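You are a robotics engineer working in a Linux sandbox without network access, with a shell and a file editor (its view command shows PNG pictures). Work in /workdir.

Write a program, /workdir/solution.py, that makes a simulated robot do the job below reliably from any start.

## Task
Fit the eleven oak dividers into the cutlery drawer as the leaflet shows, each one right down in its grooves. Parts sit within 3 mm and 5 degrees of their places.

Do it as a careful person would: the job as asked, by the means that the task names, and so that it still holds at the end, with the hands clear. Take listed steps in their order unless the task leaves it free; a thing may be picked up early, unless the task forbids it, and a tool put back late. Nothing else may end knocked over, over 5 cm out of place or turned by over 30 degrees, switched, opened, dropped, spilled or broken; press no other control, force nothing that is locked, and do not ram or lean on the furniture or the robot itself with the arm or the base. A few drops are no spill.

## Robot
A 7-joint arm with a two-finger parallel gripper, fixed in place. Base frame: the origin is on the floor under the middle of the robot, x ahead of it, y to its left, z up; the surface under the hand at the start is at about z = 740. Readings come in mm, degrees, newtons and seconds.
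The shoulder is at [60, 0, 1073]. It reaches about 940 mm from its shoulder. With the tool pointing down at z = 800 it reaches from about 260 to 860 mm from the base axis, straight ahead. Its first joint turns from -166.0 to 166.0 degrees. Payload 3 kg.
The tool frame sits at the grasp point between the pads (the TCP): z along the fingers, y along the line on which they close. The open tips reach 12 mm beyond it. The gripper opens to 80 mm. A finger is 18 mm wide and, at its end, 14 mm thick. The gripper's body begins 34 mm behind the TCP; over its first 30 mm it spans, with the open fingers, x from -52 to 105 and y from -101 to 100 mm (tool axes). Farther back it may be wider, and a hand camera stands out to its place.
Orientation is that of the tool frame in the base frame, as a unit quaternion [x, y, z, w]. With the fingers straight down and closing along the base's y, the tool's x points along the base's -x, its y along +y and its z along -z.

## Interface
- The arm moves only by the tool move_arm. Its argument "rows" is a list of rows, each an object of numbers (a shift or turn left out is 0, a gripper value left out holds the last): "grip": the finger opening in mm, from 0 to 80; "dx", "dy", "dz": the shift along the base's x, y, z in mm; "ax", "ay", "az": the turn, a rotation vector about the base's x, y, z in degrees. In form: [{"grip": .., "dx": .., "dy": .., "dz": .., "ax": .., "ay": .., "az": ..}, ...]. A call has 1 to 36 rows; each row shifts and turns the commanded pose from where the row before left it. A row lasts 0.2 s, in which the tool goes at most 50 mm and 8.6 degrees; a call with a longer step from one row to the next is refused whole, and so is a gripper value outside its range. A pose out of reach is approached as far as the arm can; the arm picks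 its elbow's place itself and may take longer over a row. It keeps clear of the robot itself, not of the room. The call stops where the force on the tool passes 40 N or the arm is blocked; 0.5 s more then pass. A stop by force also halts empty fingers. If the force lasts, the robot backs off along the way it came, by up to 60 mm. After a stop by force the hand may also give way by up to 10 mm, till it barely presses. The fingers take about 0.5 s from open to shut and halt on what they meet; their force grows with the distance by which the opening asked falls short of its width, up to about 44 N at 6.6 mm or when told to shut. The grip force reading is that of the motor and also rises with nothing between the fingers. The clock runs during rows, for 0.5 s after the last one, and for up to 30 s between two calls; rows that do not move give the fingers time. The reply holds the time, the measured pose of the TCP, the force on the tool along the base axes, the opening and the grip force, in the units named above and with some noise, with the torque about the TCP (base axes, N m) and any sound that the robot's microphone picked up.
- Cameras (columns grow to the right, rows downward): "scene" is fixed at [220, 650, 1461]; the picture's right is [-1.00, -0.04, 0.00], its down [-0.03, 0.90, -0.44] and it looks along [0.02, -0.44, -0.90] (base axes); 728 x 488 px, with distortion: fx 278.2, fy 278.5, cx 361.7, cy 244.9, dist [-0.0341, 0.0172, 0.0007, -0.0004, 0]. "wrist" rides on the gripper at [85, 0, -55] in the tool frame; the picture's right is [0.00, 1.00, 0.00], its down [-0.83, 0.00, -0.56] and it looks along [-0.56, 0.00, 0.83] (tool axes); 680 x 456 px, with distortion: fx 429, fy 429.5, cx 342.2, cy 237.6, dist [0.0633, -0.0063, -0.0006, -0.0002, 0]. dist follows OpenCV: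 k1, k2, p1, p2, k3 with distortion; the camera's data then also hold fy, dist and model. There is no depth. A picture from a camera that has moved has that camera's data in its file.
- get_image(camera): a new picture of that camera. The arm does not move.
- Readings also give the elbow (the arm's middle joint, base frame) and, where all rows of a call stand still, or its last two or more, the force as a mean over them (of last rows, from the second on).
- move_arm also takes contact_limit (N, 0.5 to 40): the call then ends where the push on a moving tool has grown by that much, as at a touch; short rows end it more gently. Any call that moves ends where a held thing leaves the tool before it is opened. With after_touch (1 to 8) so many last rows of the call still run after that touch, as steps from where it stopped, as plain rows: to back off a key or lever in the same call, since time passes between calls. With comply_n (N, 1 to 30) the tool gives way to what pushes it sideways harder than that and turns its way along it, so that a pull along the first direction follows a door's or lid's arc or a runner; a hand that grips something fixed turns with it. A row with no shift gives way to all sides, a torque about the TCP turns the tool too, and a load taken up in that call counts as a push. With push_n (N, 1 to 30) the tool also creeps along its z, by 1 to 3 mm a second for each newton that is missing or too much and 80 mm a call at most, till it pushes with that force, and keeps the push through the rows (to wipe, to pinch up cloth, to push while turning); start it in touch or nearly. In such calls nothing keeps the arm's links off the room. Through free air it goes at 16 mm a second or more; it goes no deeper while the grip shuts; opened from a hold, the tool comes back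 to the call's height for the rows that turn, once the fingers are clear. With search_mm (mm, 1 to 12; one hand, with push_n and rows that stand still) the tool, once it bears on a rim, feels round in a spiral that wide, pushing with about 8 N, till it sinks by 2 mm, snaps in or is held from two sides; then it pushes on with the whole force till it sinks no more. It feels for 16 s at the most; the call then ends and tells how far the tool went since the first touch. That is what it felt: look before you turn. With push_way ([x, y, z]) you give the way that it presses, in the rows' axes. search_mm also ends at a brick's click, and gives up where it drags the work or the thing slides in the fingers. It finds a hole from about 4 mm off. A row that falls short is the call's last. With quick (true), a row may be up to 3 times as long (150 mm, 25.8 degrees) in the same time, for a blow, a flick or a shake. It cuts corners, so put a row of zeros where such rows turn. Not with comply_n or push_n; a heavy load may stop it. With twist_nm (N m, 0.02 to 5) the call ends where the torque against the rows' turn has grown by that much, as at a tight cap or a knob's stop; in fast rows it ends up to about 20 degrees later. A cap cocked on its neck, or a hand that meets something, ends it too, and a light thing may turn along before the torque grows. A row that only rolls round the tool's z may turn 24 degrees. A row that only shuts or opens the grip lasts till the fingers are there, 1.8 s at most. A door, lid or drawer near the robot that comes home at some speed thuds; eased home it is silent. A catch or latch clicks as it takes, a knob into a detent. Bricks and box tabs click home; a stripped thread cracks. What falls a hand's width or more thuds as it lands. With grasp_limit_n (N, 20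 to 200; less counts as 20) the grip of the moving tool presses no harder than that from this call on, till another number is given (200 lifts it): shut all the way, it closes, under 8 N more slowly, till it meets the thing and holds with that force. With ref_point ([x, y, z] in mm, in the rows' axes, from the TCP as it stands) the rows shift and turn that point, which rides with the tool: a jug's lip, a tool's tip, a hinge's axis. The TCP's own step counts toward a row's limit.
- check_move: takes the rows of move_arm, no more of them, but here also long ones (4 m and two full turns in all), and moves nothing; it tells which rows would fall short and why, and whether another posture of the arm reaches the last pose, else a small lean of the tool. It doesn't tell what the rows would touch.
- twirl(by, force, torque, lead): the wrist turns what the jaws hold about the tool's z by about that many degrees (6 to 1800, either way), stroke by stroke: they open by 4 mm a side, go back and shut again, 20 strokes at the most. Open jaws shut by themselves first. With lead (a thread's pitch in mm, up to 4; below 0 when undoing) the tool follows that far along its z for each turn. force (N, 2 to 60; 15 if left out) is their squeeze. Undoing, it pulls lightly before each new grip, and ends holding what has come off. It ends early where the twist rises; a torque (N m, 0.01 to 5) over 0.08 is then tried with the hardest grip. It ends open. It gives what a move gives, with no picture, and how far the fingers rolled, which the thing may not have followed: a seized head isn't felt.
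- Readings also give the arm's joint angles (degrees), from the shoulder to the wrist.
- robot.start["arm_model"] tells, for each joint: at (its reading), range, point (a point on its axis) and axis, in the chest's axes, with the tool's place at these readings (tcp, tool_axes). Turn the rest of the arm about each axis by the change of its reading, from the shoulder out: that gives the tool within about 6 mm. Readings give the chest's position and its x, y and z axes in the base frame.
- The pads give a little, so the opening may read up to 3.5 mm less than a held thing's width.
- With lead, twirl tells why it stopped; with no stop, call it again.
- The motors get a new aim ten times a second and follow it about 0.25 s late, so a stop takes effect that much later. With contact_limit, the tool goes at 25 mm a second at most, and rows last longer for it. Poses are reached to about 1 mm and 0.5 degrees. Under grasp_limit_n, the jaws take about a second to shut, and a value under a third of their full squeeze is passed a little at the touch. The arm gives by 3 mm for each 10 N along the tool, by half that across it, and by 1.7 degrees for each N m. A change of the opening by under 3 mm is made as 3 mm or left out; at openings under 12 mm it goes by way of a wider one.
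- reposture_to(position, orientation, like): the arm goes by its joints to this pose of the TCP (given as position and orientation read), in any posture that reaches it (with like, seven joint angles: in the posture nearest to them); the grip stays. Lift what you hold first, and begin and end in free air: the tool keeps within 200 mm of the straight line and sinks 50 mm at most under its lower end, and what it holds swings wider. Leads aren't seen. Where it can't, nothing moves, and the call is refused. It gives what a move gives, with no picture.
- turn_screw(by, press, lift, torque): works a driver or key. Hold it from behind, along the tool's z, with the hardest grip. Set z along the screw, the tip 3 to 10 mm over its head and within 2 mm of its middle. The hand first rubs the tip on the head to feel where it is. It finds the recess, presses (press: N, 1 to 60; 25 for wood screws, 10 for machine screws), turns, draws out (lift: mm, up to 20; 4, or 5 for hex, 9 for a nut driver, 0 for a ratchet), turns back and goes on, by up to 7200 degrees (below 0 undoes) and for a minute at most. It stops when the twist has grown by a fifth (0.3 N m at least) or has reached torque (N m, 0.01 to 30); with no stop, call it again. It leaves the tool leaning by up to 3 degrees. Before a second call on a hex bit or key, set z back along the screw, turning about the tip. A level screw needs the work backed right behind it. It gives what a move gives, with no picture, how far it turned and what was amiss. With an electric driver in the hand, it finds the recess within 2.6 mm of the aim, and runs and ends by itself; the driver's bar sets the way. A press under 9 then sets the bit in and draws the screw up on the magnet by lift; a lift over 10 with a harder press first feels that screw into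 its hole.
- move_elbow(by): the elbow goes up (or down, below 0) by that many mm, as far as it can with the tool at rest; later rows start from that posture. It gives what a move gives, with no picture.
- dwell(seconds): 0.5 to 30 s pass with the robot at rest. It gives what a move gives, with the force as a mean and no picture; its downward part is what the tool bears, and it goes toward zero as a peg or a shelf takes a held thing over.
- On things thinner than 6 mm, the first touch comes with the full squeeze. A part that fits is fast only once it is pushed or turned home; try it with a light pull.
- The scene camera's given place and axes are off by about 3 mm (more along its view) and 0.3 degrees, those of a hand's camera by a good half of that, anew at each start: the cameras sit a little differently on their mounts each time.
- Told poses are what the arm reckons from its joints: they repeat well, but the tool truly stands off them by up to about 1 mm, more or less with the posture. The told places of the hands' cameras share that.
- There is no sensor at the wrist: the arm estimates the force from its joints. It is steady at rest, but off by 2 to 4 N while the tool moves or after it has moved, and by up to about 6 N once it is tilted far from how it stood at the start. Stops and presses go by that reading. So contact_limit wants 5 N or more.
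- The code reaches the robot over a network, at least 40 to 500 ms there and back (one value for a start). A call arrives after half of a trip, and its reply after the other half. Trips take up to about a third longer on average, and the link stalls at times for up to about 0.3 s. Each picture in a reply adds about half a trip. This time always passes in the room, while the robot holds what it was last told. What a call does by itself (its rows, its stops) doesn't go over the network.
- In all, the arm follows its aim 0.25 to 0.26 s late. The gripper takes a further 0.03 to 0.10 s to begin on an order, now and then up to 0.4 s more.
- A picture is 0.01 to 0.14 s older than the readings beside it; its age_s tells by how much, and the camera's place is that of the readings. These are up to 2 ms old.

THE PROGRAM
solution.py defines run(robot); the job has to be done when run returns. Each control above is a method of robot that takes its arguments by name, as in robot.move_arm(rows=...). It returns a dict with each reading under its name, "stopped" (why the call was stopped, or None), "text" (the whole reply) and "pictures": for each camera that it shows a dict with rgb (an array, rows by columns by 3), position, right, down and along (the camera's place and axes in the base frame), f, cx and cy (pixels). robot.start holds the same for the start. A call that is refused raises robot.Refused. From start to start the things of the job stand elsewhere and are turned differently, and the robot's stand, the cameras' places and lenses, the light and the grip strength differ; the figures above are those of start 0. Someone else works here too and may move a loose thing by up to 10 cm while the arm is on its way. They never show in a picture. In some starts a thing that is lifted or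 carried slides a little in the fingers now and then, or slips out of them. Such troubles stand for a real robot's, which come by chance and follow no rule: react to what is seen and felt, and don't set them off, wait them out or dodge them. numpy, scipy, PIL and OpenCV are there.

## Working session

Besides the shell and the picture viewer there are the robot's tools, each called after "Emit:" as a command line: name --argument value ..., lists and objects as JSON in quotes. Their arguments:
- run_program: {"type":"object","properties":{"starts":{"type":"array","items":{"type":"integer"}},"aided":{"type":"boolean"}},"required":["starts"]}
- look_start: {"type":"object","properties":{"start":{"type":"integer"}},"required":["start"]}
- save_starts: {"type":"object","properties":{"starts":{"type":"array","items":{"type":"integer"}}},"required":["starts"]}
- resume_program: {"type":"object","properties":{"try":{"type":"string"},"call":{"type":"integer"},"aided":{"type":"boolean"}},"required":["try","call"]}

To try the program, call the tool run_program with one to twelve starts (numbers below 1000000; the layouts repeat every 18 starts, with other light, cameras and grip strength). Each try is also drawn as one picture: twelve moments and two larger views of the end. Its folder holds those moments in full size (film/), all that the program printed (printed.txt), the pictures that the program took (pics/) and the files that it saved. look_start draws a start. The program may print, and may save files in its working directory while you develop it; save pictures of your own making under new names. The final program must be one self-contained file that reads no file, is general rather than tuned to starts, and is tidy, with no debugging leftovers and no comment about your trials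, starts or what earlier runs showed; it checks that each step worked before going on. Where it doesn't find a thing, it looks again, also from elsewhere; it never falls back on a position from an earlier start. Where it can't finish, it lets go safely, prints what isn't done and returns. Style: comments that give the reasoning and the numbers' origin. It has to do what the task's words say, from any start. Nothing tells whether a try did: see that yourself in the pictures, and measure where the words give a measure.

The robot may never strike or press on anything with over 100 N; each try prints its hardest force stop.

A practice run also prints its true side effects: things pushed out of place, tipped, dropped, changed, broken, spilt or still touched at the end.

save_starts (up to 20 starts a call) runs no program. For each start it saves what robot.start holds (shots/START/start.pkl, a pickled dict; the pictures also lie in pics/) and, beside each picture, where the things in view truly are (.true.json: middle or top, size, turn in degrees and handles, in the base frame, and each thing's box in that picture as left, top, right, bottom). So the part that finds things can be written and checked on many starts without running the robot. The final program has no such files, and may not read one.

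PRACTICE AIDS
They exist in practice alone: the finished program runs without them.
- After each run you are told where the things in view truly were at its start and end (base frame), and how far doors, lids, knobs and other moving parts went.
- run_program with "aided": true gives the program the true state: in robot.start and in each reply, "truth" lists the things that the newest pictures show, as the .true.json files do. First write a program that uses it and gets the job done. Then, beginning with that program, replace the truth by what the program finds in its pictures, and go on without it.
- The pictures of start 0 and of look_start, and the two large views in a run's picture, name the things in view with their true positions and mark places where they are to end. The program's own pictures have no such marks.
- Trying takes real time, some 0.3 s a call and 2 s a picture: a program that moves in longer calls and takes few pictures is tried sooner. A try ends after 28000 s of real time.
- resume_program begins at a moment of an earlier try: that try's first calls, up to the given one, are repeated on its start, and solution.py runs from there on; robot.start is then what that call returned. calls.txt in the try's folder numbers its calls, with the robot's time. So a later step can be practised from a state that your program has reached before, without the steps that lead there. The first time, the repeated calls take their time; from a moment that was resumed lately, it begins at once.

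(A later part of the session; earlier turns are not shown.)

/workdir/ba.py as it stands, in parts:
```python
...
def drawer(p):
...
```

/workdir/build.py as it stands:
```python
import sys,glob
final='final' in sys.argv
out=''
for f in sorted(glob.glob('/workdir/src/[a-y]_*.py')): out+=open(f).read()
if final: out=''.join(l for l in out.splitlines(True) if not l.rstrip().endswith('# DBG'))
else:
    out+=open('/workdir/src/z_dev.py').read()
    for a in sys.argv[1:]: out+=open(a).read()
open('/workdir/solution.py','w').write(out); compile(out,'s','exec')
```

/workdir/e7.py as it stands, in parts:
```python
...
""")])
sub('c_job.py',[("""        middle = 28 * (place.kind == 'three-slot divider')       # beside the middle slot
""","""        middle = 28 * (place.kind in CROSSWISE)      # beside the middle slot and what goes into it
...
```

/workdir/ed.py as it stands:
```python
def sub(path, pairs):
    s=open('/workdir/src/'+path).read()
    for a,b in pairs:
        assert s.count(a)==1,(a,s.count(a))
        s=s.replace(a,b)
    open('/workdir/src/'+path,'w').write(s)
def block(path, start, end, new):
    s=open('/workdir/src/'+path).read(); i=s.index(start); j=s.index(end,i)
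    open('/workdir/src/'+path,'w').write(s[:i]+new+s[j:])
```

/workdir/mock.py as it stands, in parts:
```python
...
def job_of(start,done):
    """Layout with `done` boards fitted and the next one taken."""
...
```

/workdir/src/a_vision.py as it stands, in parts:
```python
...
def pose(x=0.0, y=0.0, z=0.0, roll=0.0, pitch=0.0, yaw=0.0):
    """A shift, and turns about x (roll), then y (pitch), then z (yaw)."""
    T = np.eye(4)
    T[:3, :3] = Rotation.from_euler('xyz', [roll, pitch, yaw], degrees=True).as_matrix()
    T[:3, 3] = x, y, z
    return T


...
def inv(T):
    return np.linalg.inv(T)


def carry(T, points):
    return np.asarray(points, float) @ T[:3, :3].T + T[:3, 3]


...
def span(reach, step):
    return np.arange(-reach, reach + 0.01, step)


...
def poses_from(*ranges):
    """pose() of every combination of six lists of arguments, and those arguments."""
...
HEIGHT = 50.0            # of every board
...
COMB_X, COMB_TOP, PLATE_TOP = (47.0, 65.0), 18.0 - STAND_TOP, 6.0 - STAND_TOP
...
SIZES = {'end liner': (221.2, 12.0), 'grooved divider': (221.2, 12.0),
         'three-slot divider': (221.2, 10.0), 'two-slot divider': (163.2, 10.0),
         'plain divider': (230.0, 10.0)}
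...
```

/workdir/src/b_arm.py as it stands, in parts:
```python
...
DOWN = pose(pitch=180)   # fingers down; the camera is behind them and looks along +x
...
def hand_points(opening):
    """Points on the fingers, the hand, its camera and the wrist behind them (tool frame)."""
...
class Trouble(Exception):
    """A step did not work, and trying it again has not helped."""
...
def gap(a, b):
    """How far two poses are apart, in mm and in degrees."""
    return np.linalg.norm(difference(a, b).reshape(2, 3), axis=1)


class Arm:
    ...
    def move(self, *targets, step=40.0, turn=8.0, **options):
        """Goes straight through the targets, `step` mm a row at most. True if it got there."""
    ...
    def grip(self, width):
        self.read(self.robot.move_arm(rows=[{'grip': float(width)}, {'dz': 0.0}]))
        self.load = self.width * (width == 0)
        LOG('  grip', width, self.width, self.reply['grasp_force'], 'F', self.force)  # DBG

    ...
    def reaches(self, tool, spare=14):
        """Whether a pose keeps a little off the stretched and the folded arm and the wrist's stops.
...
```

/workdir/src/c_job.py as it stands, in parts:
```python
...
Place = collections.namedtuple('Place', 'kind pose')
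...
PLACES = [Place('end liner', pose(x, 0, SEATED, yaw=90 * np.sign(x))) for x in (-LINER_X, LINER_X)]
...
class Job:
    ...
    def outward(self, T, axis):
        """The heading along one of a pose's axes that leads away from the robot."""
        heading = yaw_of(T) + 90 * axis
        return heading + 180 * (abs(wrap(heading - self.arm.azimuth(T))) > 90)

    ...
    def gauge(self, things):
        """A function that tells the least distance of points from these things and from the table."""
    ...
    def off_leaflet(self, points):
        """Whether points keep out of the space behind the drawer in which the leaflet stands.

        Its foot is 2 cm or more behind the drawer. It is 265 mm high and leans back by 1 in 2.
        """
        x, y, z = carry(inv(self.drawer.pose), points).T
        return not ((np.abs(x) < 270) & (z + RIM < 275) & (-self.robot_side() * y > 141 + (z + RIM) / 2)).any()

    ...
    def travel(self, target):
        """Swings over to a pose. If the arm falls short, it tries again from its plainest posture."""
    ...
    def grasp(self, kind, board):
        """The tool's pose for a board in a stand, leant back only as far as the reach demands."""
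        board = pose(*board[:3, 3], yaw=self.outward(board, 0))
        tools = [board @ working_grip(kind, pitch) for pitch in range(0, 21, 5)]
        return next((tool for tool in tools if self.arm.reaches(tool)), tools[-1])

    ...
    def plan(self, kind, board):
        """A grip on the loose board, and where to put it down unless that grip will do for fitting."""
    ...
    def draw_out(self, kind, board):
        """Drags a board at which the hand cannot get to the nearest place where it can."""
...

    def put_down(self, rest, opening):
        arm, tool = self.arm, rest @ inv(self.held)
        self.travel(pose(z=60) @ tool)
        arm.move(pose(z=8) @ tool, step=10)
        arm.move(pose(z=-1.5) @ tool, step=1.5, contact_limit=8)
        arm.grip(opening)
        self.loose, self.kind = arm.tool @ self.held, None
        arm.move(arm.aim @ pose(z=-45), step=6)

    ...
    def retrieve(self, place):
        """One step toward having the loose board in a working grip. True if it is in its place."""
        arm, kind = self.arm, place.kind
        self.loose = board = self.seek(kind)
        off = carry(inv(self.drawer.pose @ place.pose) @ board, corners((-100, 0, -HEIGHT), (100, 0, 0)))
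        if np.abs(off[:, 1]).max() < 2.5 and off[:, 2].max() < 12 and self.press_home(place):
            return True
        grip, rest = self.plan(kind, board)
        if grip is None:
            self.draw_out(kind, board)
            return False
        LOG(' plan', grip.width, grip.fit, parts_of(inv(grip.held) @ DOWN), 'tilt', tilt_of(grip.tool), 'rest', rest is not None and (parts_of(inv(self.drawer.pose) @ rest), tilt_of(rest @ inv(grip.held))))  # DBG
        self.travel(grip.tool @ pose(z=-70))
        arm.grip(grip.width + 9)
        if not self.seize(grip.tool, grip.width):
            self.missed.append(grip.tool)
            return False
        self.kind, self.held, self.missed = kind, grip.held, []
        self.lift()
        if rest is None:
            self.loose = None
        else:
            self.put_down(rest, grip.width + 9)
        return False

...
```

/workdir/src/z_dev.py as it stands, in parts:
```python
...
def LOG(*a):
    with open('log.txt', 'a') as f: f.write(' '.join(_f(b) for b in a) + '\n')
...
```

```bash
cd /workdir && cat > e8.py <<'EOF'
from ed import *
sub('c_job.py',[
("""    def put_down(self, rest, opening):
""",'''    def push_out(self, kind, board, stand):
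        """Pushes a board that lies between others along its length until one end juts out.

        Dragged under the fingertips, it would take the stand along.
        """
        arm, clearance = self.arm, self.gauge(self.scene)
        half, middle = SIZES[kind][0] / 2, carry(board, (0, 0, -HEIGHT / 2))
        shut = hand_points(0)
        # The fingertips pass 3 mm over the combs, or higher up where the board allows it.
        lowest = max(middle[2] - 6, stand.pose[2, 3] + COMB_TOP + 3)
        for turn in (180, 0):
            ahead = pose(*middle, yaw=self.outward(board, 0) + turn)
            # The stand's boards end 115 mm from its middle, and the palm needs 7 cm beyond that.
            shift = ahead[:3, 0] * (185 - half + carry(inv(ahead), stand.pose[:3, 3])[0])
            for pitch, across, yaw in itertools.product(
                    (0, 12, -12, 24, -24, 36, -36), (0, 6, -6, 12, -12), (0, 180, 90, 270)):
                tool = ahead @ pose(y=across, pitch=pitch) @ pose(yaw=yaw) @ DOWN
                # The fingers come down 6 mm behind the board's end.
                low = carry(inv(ahead) @ tool, shut)
                low = low[low[:, 2] < HEIGHT / 2]
                tool = pose(*ahead[:3, :3] @ (-half - 6 - low[:, 0].max(), 0, lowest - middle[2] - low[:, 2].min())) @ tool
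                way = [pose(*shift * share + ahead[:3, 0] * 6) @ tool for share in np.linspace(0, 1, 8)]
                if all(arm.reaches(T, 4) and clearance(carry(T, shut)) > 2 and self.off_leaflet(carry(T, shut))
                       for T in [tool] + way):
                    LOG(' PUSH', shift, turn, pitch, across, yaw)  # DBG
                    self.travel(pose(z=62) @ tool)
                    arm.grip(0)
                    if arm.move(tool, step=5, contact_limit=10):
                        arm.move(way[-1], step=4, contact_limit=10)
                    arm.move(pose(*-6 * ahead[:3, 0]) @ arm.aim, pose(z=62) @ arm.aim, step=8)
                    self.loose = pose(*shift) @ board
                    return
        raise Trouble(f'the {kind} lies in its stand where the hand cannot get at it')

    def put_down(self, rest, opening):
'''),
("""        if grip is None:
            self.draw_out(kind, board)
            return False
""","""        if grip is None:
            middle = board @ pose(z=-HEIGHT / 2)
            stand = min(self.stands, key=lambda stand: gap(stand.pose, middle)[0])
            if (np.abs(inv(stand.pose) @ middle)[:2, 3] < (55, 95)).all():
                self.push_out(kind, board, stand)
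            else:
                self.draw_out(kind, board)
            return False
"""),
])
EOF
python e8.py && python build.py && cat > cov2.py <<'EOF'
from mock import *
import collections,sys
rng=np.random.default_rng(int(sys.argv[1])); res=collections.Counter(); t0=time.time()
while time.time()-t0<float(sys.argv[2]):
    s=int(rng.integers(18)); k=int(rng.integers(11)); job=job_of(s,k); kind=PLACES[k].kind; L,th=SIZES[kind]
    st=min(job.stands,key=lambda t:gap(t.pose,job.src)[0]); y0=(inv(st.pose)@job.src)[1,3]; side=rng.choice([-1,1])
    nb=[i for i,b in enumerate(st.boards) if abs(b.pose[1,3]-y0-33*side)<2]
    if nb:
        lean=rng.choice([0,9]); b=st.boards[nb[0]]; st.boards[nb[0]]=Place(b.kind,b.pose@pose(y=side*lean))
    cl=job.gauge([st]); foot=rng.uniform(-14,8)
    pts=poses_from(span(L/2,L/20),[-th/2,th/2],span(25,2.5)-25,[0],[0],[0])[1][:,:3]
    for a in range(5,91,1):
        B=st.pose@pose(0,y0+side*(foot+th/2),COMB_TOP+.2,roll=-side*a)@pose(0,-side*th/2,50)
        if cl(carry(B,pts))<0: break
    if abs((inv(st.pose)@B@pose(z=-25))[1,3])>abs(st.body.boxes[-1,1,1])-3: continue
    # the stand is slid clear of the drawer before the first board is taken
    for _ in range(40):
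        if job.gauge([job.drawer])(carry(job.grasp(kind,st.pose@pose(y=y0)),hand_points(20)))>4: break
        d=pose(*st.pose[:3,1]*-np.sign((inv(st.pose)@job.drawer.pose)[1,3])); st.pose=d@st.pose; B=d@B
    job.travel=lambda *a:None; job.arm.grip=lambda w:None; job.arm.move=lambda *a,**o:True
    g,r=job.plan(kind,B); out='grip'
    if not g:
        try:
            job.push_out(kind,B,st); M=inv(st.pose)@job.loose; e=np.sign(M[0,3])
            for p in range(0,20):
                T=st.pose@pose(e*65,0,COMB_TOP,pitch=e*p)@pose(-e*65,0,-COMB_TOP)@M
                if carry(T,pts)[:,2].min()<741: break
            g,r=job.plan(kind,T); out='push' if g else 'push-nogrip'
        except Trouble: out='FAIL'
    res['aslant' if a<80 else 'flat',out]+=1
    if out in('FAIL','push-nogrip'): print(out,s,k,side,a,'r',np.hypot(*job.src[:2,3]).round(),'to drawer',side*np.sign((inv(st.pose)@job.drawer.pose)[1,3]),out!='FAIL' and (np.hypot(*T[:2,3]).round(),p),flush=True)
print(sorted(res.items()))
EOF
nproc; for i in 1 2; do OMP_NUM_THREADS=1 python cov2.py $i 100 > v/c$i.txt & done; wait; cat v/c1.txt v/c2.txt | sort | cut -c1-200 | sed 's/np.float64//g' | awk 'NR%2==0||/aslant/' | head -50
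```

```text
2
[(('aslant', 'push'), 30), (('aslant', 'push-nogrip'), 9), (('flat', 'grip'), 22), (('flat', 'push'), 7), (('flat', 'push-nogrip'), 9)]
[(('aslant', 'push'), 31), (('aslant', 'push-nogrip'), 15), (('flat', 'grip'), 18), (('flat', 'push'), 6), (('flat', 'push-nogrip'), 4)]
push-nogrip 1 0 1 60 r 669.0 to drawer -1.0 ((610.0), 9)
push-nogrip 1 7 1 58 r 799.0 to drawer 1.0 ((893.0), 9)
push-nogrip 11 0 1 41 r 751.0 to drawer -1.0 ((843.0), 9)
push-nogrip 11 6 1 38 r 724.0 to drawer 1.0 ((629.0), 9)
push-nogrip 12 2 1 90 r 743.0 to drawer -1.0 ((832.0), 9)
push-nogrip 14 7 1 29 r 811.0 to drawer 1.0 ((900.0), 9)
push-nogrip 15 9 -1 90 r 814.0 to drawer -1.0 ((889.0), 9)
push-nogrip 16 0 1 43 r 769.0 to drawer -1.0 ((867.0), 9)
push-nogrip 16 2 1 90 r 791.0 to drawer -1.0 ((883.0), 9)
push-nogrip 16 8 -1 90 r 857.0 to drawer -1.0 ((922.0), 9)
push-nogrip 17 1 1 39 r 764.0 to drawer -1.0 ((846.0), 9)
push-nogrip 17 2 -1 41 r 746.0 to drawer 1.0 ((800.0), 9)
push-nogrip 2 5 -1 38 r 748.0 to drawer -1.0 ((862.0), 9)
push-nogrip 3 6 1 24 r 829.0 to drawer 1.0 ((921.0), 9)
push-nogrip 5 1 1 45 r 758.0 to drawer -1.0 ((843.0), 9)
push-nogrip 6 7 -1 36 r 830.0 to drawer -1.0 ((908.0), 9)
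push-nogrip 7 0 1 43 r 671.0 to drawer -1.0 ((753.0), 9)
push-nogrip 8 8 -1 90 r 718.0 to drawer -1.0 ((805.0), 9)
```

```bash
cd /workdir && ls && wc -l src/*.py && cat src/c_job.py
```

```text
ba.py
brief.sh
build.py
cov.py
cov2.py
data
dropper.py
dv.py
e1.py
e2.py
e3.py
e4.py
e5.py
e6.py
e7.py
e8.py
ed.py
ev.sh
explore_head.py
lay.py
lg.sh
mkresume.py
mock.py
old
pics
pics.py
probe.py
rp.py
runs
sheet.py
shots
solution.py
src
st.py
start0
t.py
t10.py
t2.py
t3.py
t4.py
t5.py
t6.py
t7.py
t8.py
t9.py
th.py
tr.py
tv.py
v
wall.py
  677 src/a_vision.py
  202 src/b_arm.py
  884 src/c_job.py
   24 src/z_dev.py
 1787 total

# ---------------------------------------------------------------- the job

# The places in the drawer's frame, in the leaflet's order. The liners' grooves face inward.
Place = collections.namedtuple('Place', 'kind pose')
FRONT_BAY = (GROOVED_X - LINER_X) / 2
PLACES = [Place('end liner', pose(x, 0, SEATED, yaw=90 * np.sign(x))) for x in (-LINER_X, LINER_X)]
PLACES += [Place('grooved divider', pose(GROOVED_X, 0, SEATED, yaw=90))]
PLACES += [Place('three-slot divider', pose(x, 0, SEATED, yaw=90)) for x in SLOTTED_X]
PLACES += [Place('two-slot divider', pose((GROOVED_X + LINER_X) / 2, y, SEATED)) for y in (0, *LANES[::2])]
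PLACES += [Place('plain divider', pose(FRONT_BAY, y, SEATED)) for y in (0, *LANES[::2])]

OPENING = 20.0           # leaves 3 mm to the board and to its neighbours in the stand
LEAN = 19.0              # a board passes its groove's mouth at a lean of up to 20 degrees

# `board` and `tool` are poses. A grip that is `fit` is one with which the board can be fitted.
Grip = collections.namedtuple('Grip', 'tool held width fit')


def working_grip(kind, pitch):
    """The tool's pose in the frame of a board that is to be fitted, leant back by `pitch`.

    That far from the end, the camera looks down on the whole end face. A liner is gripped
    higher, because the fingers cannot follow it down beside the drawer's end.
    """
    from_end, depth = 66 - pitch / 2, 2 if kind == 'end liner' else 4
    return pose(from_end - SIZES[kind][0] / 2, 0, -depth, pitch=-pitch) @ DOWN


def ways_up(kind):
    """A board without slots is the same upside down."""
    return [np.eye(4)] + [pose(z=-HEIGHT, pitch=180)] * (kind not in SLOTTED)


class Thing:
    """The drawer or a stand, with the boards that are in it as a list of places."""

    def __init__(self, name, body, boards, height, level):
        self.name, self.body, self.boards, self.height = name, body, boards, height
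        self.top = body.only(body.points[:, 2] > level - 0.1)
        self.pose = None
        self.picture = None      # in which it was last found

    def shape(self):
        """The edges of the top faces, which show in any light."""
        return Shape.joined([(TOPS[b.kind], b.pose) for b in self.boards] + [(self.top, np.eye(4))])

    def whole(self):
        return Shape.joined([(BOARDS[b.kind], b.pose) for b in self.boards] + [(self.body, np.eye(4))])


def stand_of(name, kinds):
    boards = [Place(kind, pose(y=(i - (len(kinds) - 1) / 2) * STAND_PITCH)) for i, kind in enumerate(kinds)]
    body = stand_shape([(board.pose[1, 3], SIZES[board.kind][1]) for board in boards])
    return Thing(name, body, boards, STAND_TOP, COMB_TOP)


class Grooves:
    """The pair of grooves of one place, and the poses of a board on its way into them."""

    def __init__(self, kind, drawer, seat, held, shoulder):
        # The crosswise boards enter at the rim, the lengthwise ones at the top of the crosswise ones.
        self.mouth = drawer @ seat @ pose(z=-SEATED * (kind in CROSSWISE))
        self.at_front = kind == 'end liner' and seat[0, 3] < 0
        # The end under the camera leads. A liner leans inward, the others toward the robot.
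        self.end = np.sign(held[0, 0])
        self.side = 1 if kind == 'end liner' else np.sign((inv(self.mouth) @ pose(*shoulder))[1, 3])
        self.length, thickness = SIZES[kind]
        self.corner = np.array([self.end * self.length / 2, self.side * thickness / 2, 0])

    def board(self, along, across, depth, lean=0.0, rise=0.0):
        """The board's pose with its leading low corner at a depth and its other end higher by `rise`.

        `along` and `across` are how far it is off the middle of its play at the mouth, toward its
        leading end and toward the side to which it leans.
        """
        shift = self.end * along, self.side * (across - depth * np.tan(np.radians(lean))), -depth
        tilt = pose(*self.corner + shift, roll=-self.side * lean, pitch=self.end * np.degrees(rise / self.length))
        return self.mouth @ tilt @ pose(*(0, 0, HEIGHT) - self.corner)

    def depths(self, board):
        """How deep the two ends of a board at this pose are in the grooves."""
        ends = [(end * self.length / 2, 0, -HEIGHT) for end in (self.end, -self.end)]
        return -carry(inv(self.mouth) @ board, ends)[:, 2]


class Job:
    def __init__(self, robot):
        self.arm = Arm(robot)
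        self.drawer = Thing('drawer', DRAWER, [], RIM, 0)
        self.stands = [stand_of(name, kinds) for name, kinds in STANDS.items()]
        self.table = TABLE_Z
        self.oak = None          # oakness above which a pixel is oak, in this light
        self.kind = None         # of the board in the fingers
        self.held = None         # its pose in the tool's frame
        self.crease = None       # the row in which the camera sees its crease at that pose
        self.loose = None        # where a board was last that is neither held nor in a stand or place
        self.scene = []          # the drawer and the stands as they were seen along with it
        self.missed = []         # tool poses at which the loose board could not be gripped
        self.overview = []

    # ------------------------------------------------------------ finding things

    def look(self):
        """A picture from which the hand and the held board are left out."""
        picture = self.arm.look()
        if self.kind:
            picture.cover(carry(picture.tool @ self.held, BOARDS[self.kind].points), 12)
        return picture

    def survey(self):
        """Three pictures from high up, which together cover the table within the arm's reach."""
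        self.overview = []
        azimuths = sorted((5, 42, 80), reverse=self.arm.azimuth(self.arm.aim) > 42)
        for azimuth in azimuths:
            self.travel(self.arm.perch(azimuth))
            self.overview.append(self.look())

    def outward(self, T, axis):
        """The heading along one of a pose's axes that leads away from the robot."""
        heading = yaw_of(T) + 90 * axis
        return heading + 180 * (abs(wrap(heading - self.arm.azimuth(T))) > 90)

    def viewpoint(self, thing, T):
        if thing is self.drawer:
            return self.arm.viewpoint(T[:3, 3], self.outward(T, 1), 380)
        return self.arm.viewpoint(T[:3, 3], self.outward(T, 0), 290)

    def candidates(self, thing, picture, centre, half, count):
        """Fits of a thing at the likeliest places in a picture, either way round."""
        shape, is_drawer = thing.shape(), thing is self.drawer
        centre = np.r_[centre[:2], self.table + thing.height]
        found = scan(picture, shape, centre, half, np.arange(0, 180, 1.5 if is_drawer else 2.5),
                     None if is_drawer else self.oak, count)
        fits = [max((fit_flat(picture, shape, T @ pose(yaw=turn)) for turn in (0, 180)),
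                    key=lambda fit: fit.hits.sum()) for _, T in found]
        return sorted(fits, key=lambda fit: -fit.hits.sum())

    @staticmethod
    def sound(fit):
        """Whether a fit rests on edges that run both ways, so that it cannot have slid along some."""
        (along, many), (across, some) = fit.support_along(0), fit.support_along(1)
        return min(many, some) >= 6 and min(along, across) > 0.4 and fit.support > 0.5

    def confirm(self, thing, guess):
        """Looks at a place from above and takes the thing's pose from there, if it is there."""
        for _ in range(3):
            self.travel(self.viewpoint(thing, guess))
            picture = self.look()
            fit = self.candidates(thing, picture, guess[:3, 3], 130, 3)[0]
            LOG(' confirm', thing.name, parts_of(fit.pose), fit.support, fit.support_along(0), fit.support_along(1), fit.count / len(thing.shape().points))  # DBG
            if not self.sound(fit):
                return False
            # Seen askew or off centre, some of it may be out of the picture: look once more.
            shift, turn = gap(self.viewpoint(thing, fit.pose), self.viewpoint(thing, guess))
            if shift < 70 and turn < 20:
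                thing.pose, thing.picture = fit.pose, picture
                return True
            guess = fit.pose
        return False

    def find(self, thing):
        """Looks for a thing where it last was, then over the whole table."""
        if thing.pose is not None:
            self.overview = []
            if self.confirm(thing, thing.pose):
                return
        for _ in range(2):
            if not self.overview:
                self.survey()
            fits = []
            for picture in self.overview:
                picture.camera = picture.told @ self.arm.correction
                eye, along = picture.camera[:3, 3], picture.camera[:3, 2]
                fits += self.candidates(thing, picture, eye + along * (self.table - eye[2]) / along[2], 400, 2)
            fits.sort(key=lambda fit: -fit.hits.sum())
            LOG(' find', thing.name, [(parts_of(f.pose)[[0, 1, 5]], f.hits.sum(), round(f.support, 2)) for f in fits])  # DBG
            for fit in fits[:4]:
                if self.arm.reaches(self.viewpoint(thing, fit.pose)) and self.confirm(thing, fit.pose):
                    return
            self.overview = []
        raise Trouble(f'the {thing.name} was not found')

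    def follow(self, thing, picture):
        """Refines a thing's pose in a picture. False if it is no longer where it was."""
        fit = fit_flat(picture, thing.shape(), raised(thing.pose, self.table + thing.height))
        LOG(' follow', thing.name, fit.x, 'err', fit.error, 'sup', fit.support, fit.support_along(0), fit.support_along(1))  # DBG
        if self.sound(fit):
            thing.pose = fit.pose
        return self.sound(fit)

    def look_round(self, point, heading):
        """Pictures of a point from the right, from steeply above, from the left and from in front."""
        pictures = []
        for turn, distance, pitch in ((55, 335, 0), (0, 360, -22), (-55, 335, 0), (0, 320, 11)):
            tools = [self.arm.viewpoint(point, heading + share * turn, distance + back, p)
                     for back in (0, 60, 120) for share in (1, 0.6) for p in range(pitch, 23, 11)]
            tools = [tool for tool in tools if self.arm.reaches(tool)
                     and self.off_leaflet(carry(tool, hand_points(self.arm.width)))]
            if tools:
                # A picture from where the arm has got to does nearly as well.
                with contextlib.suppress(Trouble):
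                    self.travel(tools[0])
                pictures.append(self.look())
        return pictures

    def calibrate(self):
        """Finds how the camera truly sits, from pictures of the drawer from four sides."""
        for _ in range(3):
            self.find(self.drawer)
            guess = self.drawer.pose
            pictures = [self.drawer.picture] + self.look_round(guess[:3, 3], self.outward(guess, 1))

            def parts(x):
                return pose(*x[:6]), guess @ pose(*x[6:9], yaw=x[9])

            def poses(x):
                correction, drawer = parts(x)
                return [inv(picture.told @ correction) @ drawer for picture in pictures]

            fit = Fit([(picture, DRAWER) for picture in pictures], poses,
                      (3, 3, 3, 0.4, 0.4, 0.4, 10, 10, 2, 2), (9, 7, 5, 4, 3, 2, 2))
            self.arm.correction, self.drawer.pose = parts(fit.x)
            for picture in pictures:
                picture.camera = picture.told @ self.arm.correction
            singles = [fit_flat(picture, DRAWER, self.drawer.pose) for picture in pictures]
            LOG('calib', fit.x, fit.error, fit.support, [(s.x, round(s.support, 2)) for s in singles])  # DBG
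            # The pictures only agree if nobody has moved the drawer in between.
            if all(self.sound(single) and np.abs(single.x).max() < 1 for single in singles):
                self.table = self.drawer.pose[2, 3] - RIM
                rim = [(x, y, 0) for x in range(-200, 200, 10) for y in (-116, 116)]
                uv = pictures[0].project(carry(self.drawer.pose, rim))
                self.oak = np.median(oakness(sample(pictures[0].rgb, uv[pictures[0].sees(uv)]))) + 0.2
                return
            self.arm.correction = np.eye(4)
        raise Trouble('the pictures of the drawer do not agree')

    # ------------------------------------------------------------ keeping clear

    def robot_side(self):
        """On which side of the drawer the robot stands, as the sign of the drawer's y."""
        return np.sign(carry(inv(self.drawer.pose), self.arm.shoulder)[1])

    def gauge(self, things):
        """A function that tells the least distance of points from these things and from the table."""
        solids = [(inv(thing.pose), thing.shape().boxes) for thing in things]

        def clearance(points):
            least = points[:, 2].min() - self.table
            for into, boxes in solids:
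                inner = carry(into, points)
                near = distances(inner, np.array([(boxes[:, 0].min(0), boxes[:, 1].max(0))])) < 30
                least = min(least, distances(inner[near], boxes).min(initial=30))
            return least

        return clearance

    def off_leaflet(self, points):
        """Whether points keep out of the space behind the drawer in which the leaflet stands.

        Its foot is 2 cm or more behind the drawer. It is 265 mm high and leans back by 1 in 2.
        """
        x, y, z = carry(inv(self.drawer.pose), points).T
        return not ((np.abs(x) < 270) & (z + RIM < 275) & (-self.robot_side() * y > 141 + (z + RIM) / 2)).any()

    def height_for(self, target):
        """At which hand and board pass 3 cm above the front panel and what may be on it."""
        points = hand_points(self.arm.width)
        if self.kind:
            points = np.concatenate([points, carry(self.held, BOARDS[self.kind].points[::5])])
        highest = self.table + RIM + FRONT[1][2] + HEIGHT * (self.loose is not None and not self.kind)
        for height in np.arange(CRUISE, CRUISE + 200, 10):
            swept = np.concatenate([carry(T, points) for T in self.arm.route(target, height)])
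            if swept[:, 2].min() > highest + 30 and (self.loose is None or self.off_leaflet(swept)):
                break
        return height

    def travel(self, target):
        """Swings over to a pose. If the arm falls short, it tries again from its plainest posture."""
        # The elbow wanders sideways while the hand is tilted, and the third joint tells how far.
< truncated lines 337-658 >
...) @ tool
                way = [pose(*shift * share + ahead[:3, 0] * 6) @ tool for share in np.linspace(0, 1, 8)]
                if all(arm.reaches(T, 4) and clearance(carry(T, shut)) > 2 and self.off_leaflet(carry(T, shut))
                       for T in [tool] + way):
                    LOG(' PUSH', shift, turn, pitch, across, yaw)  # DBG
                    self.travel(pose(z=62) @ tool)
                    arm.grip(0)
                    if arm.move(tool, step=5, contact_limit=10):
                        arm.move(way[-1], step=4, contact_limit=10)
                    arm.move(pose(*-6 * ahead[:3, 0]) @ arm.aim, pose(z=62) @ arm.aim, step=8)
                    self.loose = pose(*shift) @ board
                    return
        raise Trouble(f'the {kind} lies in its stand where the hand cannot get at it')

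    def put_down(self, rest, opening):
        arm, tool = self.arm, rest @ inv(self.held)
        self.travel(pose(z=60) @ tool)
        arm.move(pose(z=8) @ tool, step=10)
        arm.move(pose(z=-1.5) @ tool, step=1.5, contact_limit=8)
        arm.grip(opening)
        self.loose, self.kind = arm.tool @ self.held, None
        arm.move(arm.aim @ pose(z=-45), step=6)

    def set_aside(self):
        """Stands the held board on the front panel."""
        rests = self.rests(self.kind, True)[:2 * len(ways_up(self.kind))]
        self.put_down(min(rests, key=lambda rest: gap(rest @ inv(self.held), self.arm.aim)[1]), OPENING)

    def retrieve(self, place):
        """One step toward having the loose board in a working grip. True if it is in its place."""
        arm, kind = self.arm, place.kind
        self.loose = board = self.seek(kind)
        off = carry(inv(self.drawer.pose @ place.pose) @ board, corners((-100, 0, -HEIGHT), (100, 0, 0)))
        if np.abs(off[:, 1]).max() < 2.5 and off[:, 2].max() < 12 and self.press_home(place):
            return True
        grip, rest = self.plan(kind, board)
        if grip is None:
            middle = board @ pose(z=-HEIGHT / 2)
            stand = min(self.stands, key=lambda stand: gap(stand.pose, middle)[0])
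            if (np.abs(inv(stand.pose) @ middle)[:2, 3] < (55, 95)).all():
                self.push_out(kind, board, stand)
            else:
                self.draw_out(kind, board)
            return False
        LOG(' plan', grip.width, grip.fit, parts_of(inv(grip.held) @ DOWN), 'tilt', tilt_of(grip.tool), 'rest', rest is not None and (parts_of(inv(self.drawer.pose) @ rest), tilt_of(rest @ inv(grip.held))))  # DBG
        self.travel(grip.tool @ pose(z=-70))
        arm.grip(grip.width + 9)
        if not self.seize(grip.tool, grip.width):
            self.missed.append(grip.tool)
            return False
        self.kind, self.held, self.missed = kind, grip.held, []
        self.lift()
        if rest is None:
            self.loose = None
        else:
            self.put_down(rest, grip.width + 9)
        return False

    # ------------------------------------------------------------ fitting a board

    def lift(self):
        """Draws the board up slowly, as it may still stick between things."""
        self.arm.move(pose(z=25) @ self.arm.aim, step=5)

    def way_round(self, place):
        """The place's pose in the drawer, turned end for end where that suits the hand better."""
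        clearance = self.gauge([self.drawer])

        def cost(T):
            tool = self.drawer.pose @ T @ inv(self.held)
            cramped = clearance(carry(pose(z=20) @ tool, hand_points(OPENING))) < 1
            return not self.arm.reaches(tool), cramped, abs(self.arm.wrist_for(tool) + 45)

        turns = (0,) if place.kind == 'end liner' else (0, 180)
        return min((place.pose @ pose(yaw=turn) for turn in turns), key=cost)

    def hover(self, place):
        """Measures the drawer and the held board anew. Gives the grooves, or None if that fails."""
        arm, kind = self.arm, place.kind
        for aside in (0, 18, -18, 0):
            seat = self.way_round(place)
            x, y = seat[:2, 3]

            def over(x):
                """The tool's pose with the board over that x of the drawer, and the way it looks."""
                board = self.drawer.pose @ pose(x - seat[0, 3]) @ seat @ pose(y=aside)
                tool = raised(board @ inv(self.held), CRUISE)
                return tool, pose(*board[:3, 3], yaw=heading_of(tool))

            tool, middle = over(np.clip(x, -140, 140))
            self.travel(arm.aimed(tool, carry(middle, (-30, 0, 0))))
            if not self.follow(self.drawer, self.look()):
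                self.find(self.drawer)
                continue
            # Then with the pale floor behind all of the board's end, from 30 mm inside the nearer wall.
            tool, middle = over(np.clip(x, -140, 140) if kind in CROSSWISE else FRONT_BAY)
            lower_edge = carry(tool @ self.held, (np.sign(self.held[0, 0]) * SIZES[kind][0] / 2, 0, -HEIGHT))
            self.travel(arm.aimed(tool, carry(middle, (-77, 0, -HEIGHT)), lower_edge))
            fit = fit_held(arm.look(), kind, self.held)
            g = grip_on(self.held)  # DBG
            LOG('  held', parts_of(inv(self.held @ g) @ fit.pose @ g), 'sup', fit.support_along(0), fit.support_along(1), fit.support_along(2))  # DBG
            if fit.support_along(0)[0] > 0.7 and fit.support > 0.75:
                self.held, self.crease = fit.pose, fit.crease
                return Grooves(kind, self.drawer.pose, seat, self.held, arm.shoulder)
        return None

    def where(self, grooves, label):  # DBG
        g, arm = grooves, self.arm  # DBG
        length, thickness = SIZES[self.kind]  # DBG
        B = inv(g.mouth) @ arm.tool @ self.held  # DBG
        p = carry(B, [(e * length / 2, g.side * thickness / 2, -HEIGHT) for e in (g.end, -g.end)])  # DBG
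        LOG('   at', label, 'along', g.end * p[0, 0] - length / 2, 'across', g.side * p[:, 1] - thickness / 2 + p[:, 2] * np.tan(np.radians(g.side * parts_of(B)[3])), 'depth', -p[:, 2], 'F', arm.force @ g.mouth[:3, :3] * [g.end, g.side, 1], 'M', np.array(arm.reply['moment']) @ g.mouth[:3, :3])  # DBG

    def steer(self, grooves, *stages, **options):
        return self.arm.move(*(grooves.board(*stage) @ inv(self.held) for stage in stages), **options)

    def depths(self, grooves):
        """How deep the two ends are in the grooves. An end that is caught pivots the board."""
        picture = self.arm.look()
        crease = crease_row(picture, self.kind, self.held)
        LOG('   crease', crease - self.crease)  # DBG
        # The light moves the crease by up to 4 rows, which is one degree.
        if abs(crease - self.crease) > 4:
            self.held, self.crease = pivoted(picture, self.kind, self.held, crease - self.crease), crease
        LOG('   depths', grooves.depths(self.arm.tool @ self.held))  # DBG
        return grooves.depths(self.arm.tool @ self.held)

    def enter(self, grooves):
        """Feels the board 14 mm into its grooves. True if both ends have gone in.

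        Leant over, the board shows the grooves only a corner, which finds them from 2 mm off.
        Each stage starts to one side of the aim and goes past it, so that a wall stops the board
        whatever the arm's error; the arm and the pads give way by the rest.
        """
        # At this depth the leant board takes up all but 2.4 mm of the groove's width.
        dip = (SIZES[self.kind][1] - 1.6) * np.tan(np.radians(LEAN)) + 0.5
        self.travel(raised(grooves.board(-1.3, -1.3, -25, 6, 5.5) @ inv(self.held), self.arm.aim[2, 3]))
        if not self.steer(grooves, (-1.3, -1.3, -25, 6, 5.5), (-1.3, -1.3, -4, LEAN, 5.5), step=20, turn=4):
            return False
        self.where(grooves, 'above')  # DBG
        stages = [(-1.3, -1.3, dip, LEAN, 5.5),      # the leading corner dips into its groove
                  (1.6, -1.3, dip, LEAN, 5.5),       # and goes along to the groove's bottom,
                  (1.6, -1.3, dip, LEAN, -3),        # which lets the other end down into its own
                  (1.0, 2.2, dip, LEAN, -3),         # both ends go across to the grooves' sides
                  (0.6, 2.0, 5.5, 0, -2),            # and about those the board is stood up
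                  (0.3, 0.5, 14, 0)]
        for stage in stages:
            went = self.steer(grooves, stage, step=1.5, turn=2.5, contact_limit=20)
            self.where(grooves, stages.index(stage))  # DBG
            if not went:
                return False
        return self.depths(grooves).min() > 4

    def lower(self, grooves):
        """Takes the board down until the fingertips are at the grooves' mouth. True if it followed."""
        # At the front, the finger widens 16 mm above its tip and only so far fits beside the panel.
        stop = self.drawer.pose[2, 3] + FRONT[1][2] - 16 if grooves.at_front else grooves.mouth[2, 3] + 2
        tips = carry(grooves.board(0, 0, 0) @ inv(self.held), corners((-9, 0, TIP), (9, 0, TIP)))
        deepest = tips[:, 2].min() - stop
        if grooves.at_front:
            self.steer(grooves, (0.3, 0.5, deepest, 2), step=3, contact_limit=12)
            self.where(grooves, 'down')  # DBG
            return True
        # Halfway down, a two-slot divider's slots have to pass the bottoms of the three-slot ones.
        for depth, step in ((HEIGHT / 2 - 4, 3), (deepest, 1.5)):
            for _ in range(3):
                went = self.steer(grooves, (0.3, 0.5, depth), step=step, contact_limit=9)
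                self.where(grooves, 'down')  # DBG
                if went:
                    break
                reached = grooves.depths(self.arm.tool @ self.held).mean() + 1.2
                ring = [(0.3 + 1.8 * np.cos(a), 0.3 + 1.8 * np.sin(a), reached)
                        for a in np.radians(np.arange(45, 406, 90))]
                self.steer(grooves, *ring, (0.5, 0.4, reached), step=1.2, contact_limit=20)
                self.where(grooves, 'wiggled')  # DBG
        return self.depths(grooves).min() > 18

    def press(self, place, along):
        """Presses on a board with the shut fingers. Gives how far its top stands proud there."""
        arm = self.arm
        spot = self.drawer.pose @ place.pose @ pose(along)
        turn = min((0, 180), key=lambda turn: abs(wrap(yaw_of(spot) + turn - heading_of(arm.aim))))
        if place.kind == 'end liner':
            # Leant inward, the fingers miss the drawer's end, which is 6 mm higher.
            spot = spot @ pose(y=8, roll=-10)
        tool = spot @ pose(z=TIP, yaw=turn) @ DOWN
        touched = self.touch(tool)
        proud = arm.tool[2, 3] - tool[2, 3]
        LOG(' press', along, proud, touched, arm.force)  # DBG
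        arm.move(raised(arm.aim, max(tool[2, 3] + 62, arm.aim[2, 3] + 20)), step=12)
        return proud if touched else np.inf

    def press_home(self, place):
        """Presses a board right down. True if the fingers then feel its top at the height due."""
        middle = 28 * (place.kind in CROSSWISE)      # beside the middle slot and what goes into it
        proud = self.press(place, middle)
        if 2 < proud < 24:
            # A board that is cocked in its grooves comes free when its higher end is pressed.
            for end in (1, -1):
                self.press(place, end * (SIZES[place.kind][0] / 2 - 32))
            proud = self.press(place, middle)
        return -4 < proud <= 2

    def insert(self, place):
        """One try at fitting the held board. True if it is right down; else it is held or loose."""
        arm = self.arm
        grooves = self.hover(place)
        if grooves is None:
            # It has shifted too far in the fingers to be measured: it is gripped anew.
            self.set_aside()
            return False
        if not (self.enter(grooves) and self.lower(grooves)):
            LOG(' RETRY')  # DBG
            arm.move(raised(arm.aim, self.drawer.pose[2, 3] + 75), step=6)
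            return False
        arm.grip(15 if grooves.at_front else OPENING)
        self.loose, self.kind = self.drawer.pose @ place.pose, None
        arm.move(pose(z=25) @ arm.aim, step=8)
        return self.press_home(place)

    def fit(self, place):
        """Brings one board from its stand into its place, whatever happens to it on the way."""
        for step in range(18):
            try:
                if step == 0:
                    self.pick(place.kind)
                elif self.insert(place) if self.kind else self.retrieve(place):
                    self.loose = None
                    self.drawer.boards.append(place)
                    return
            except Slipped:
                LOG(' SLIPPED', parts_of(inv(self.drawer.pose) @ self.arm.tool @ self.held))  # DBG
                self.loose, self.kind = self.arm.tool @ self.held, None
                self.arm.grip(OPENING)
        raise Trouble(f'the {place.kind} would not go into its grooves')

    def doubtful(self):
        """The places whose boards do not look right down in them, seen from four sides."""
        drawer = self.drawer
        self.find(drawer)
        pictures = self.look_round(drawer.pose[:3, 3], self.outward(drawer.pose, 1))
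        places = []
        for place in drawer.boards:
            top = TOPS[place.kind]
            top = Shape(top.points, top.along, np.sort(carry(inv(place.pose), drawer.shape().boxes), 1))
            fit = Fit([(picture, top) for picture in pictures],
                      lambda x: [inv(picture.camera) @ drawer.pose @ place.pose @ pose(0, *x[:2], pitch=x[2])
                                 for picture in pictures], (0.5, 3, 1), (5, 4, 3, 2, 2))
            proud = fit.x[1] + abs(np.radians(fit.x[2])) * SIZES[place.kind][0] / 2
            LOG(' final', place.kind, fit.x, proud, fit.support)  # DBG
            if fit.support < 0.5 or proud > 2:
                places.append(place)
        return places

    def run(self):
        self.calibrate()
        for stand in self.stands:
            self.find(stand)
        for place in PLACES:
            LOG('==', place.kind)  # DBG
            self.fit(place)
        for place in self.doubtful():
            if not self.press_home(place):
                raise Trouble(f'one {place.kind} is not right down in its grooves')

    def withdraw(self):
        """Lets go of a board that is still held, and raises the hand clear of everything."""
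        arm = self.arm
        with contextlib.suppress(Trouble, Slipped, arm.robot.Refused):
            if self.kind:
                self.set_aside()
        with contextlib.suppress(Slipped, arm.robot.Refused):
            arm.move(raised(arm.aim, max(arm.aim[2, 3], CRUISE + 40)), step=20)


def run(robot):
    job = Job(robot)
    try:
        job.run()
    except (Trouble, robot.Refused) as trouble:
        missing = [place.kind for place in PLACES[len(job.drawer.boards):]]
        print(f'Not done: {trouble}. Still to be fitted: {", ".join(missing) or "none"}.')
    job.withdraw()
```

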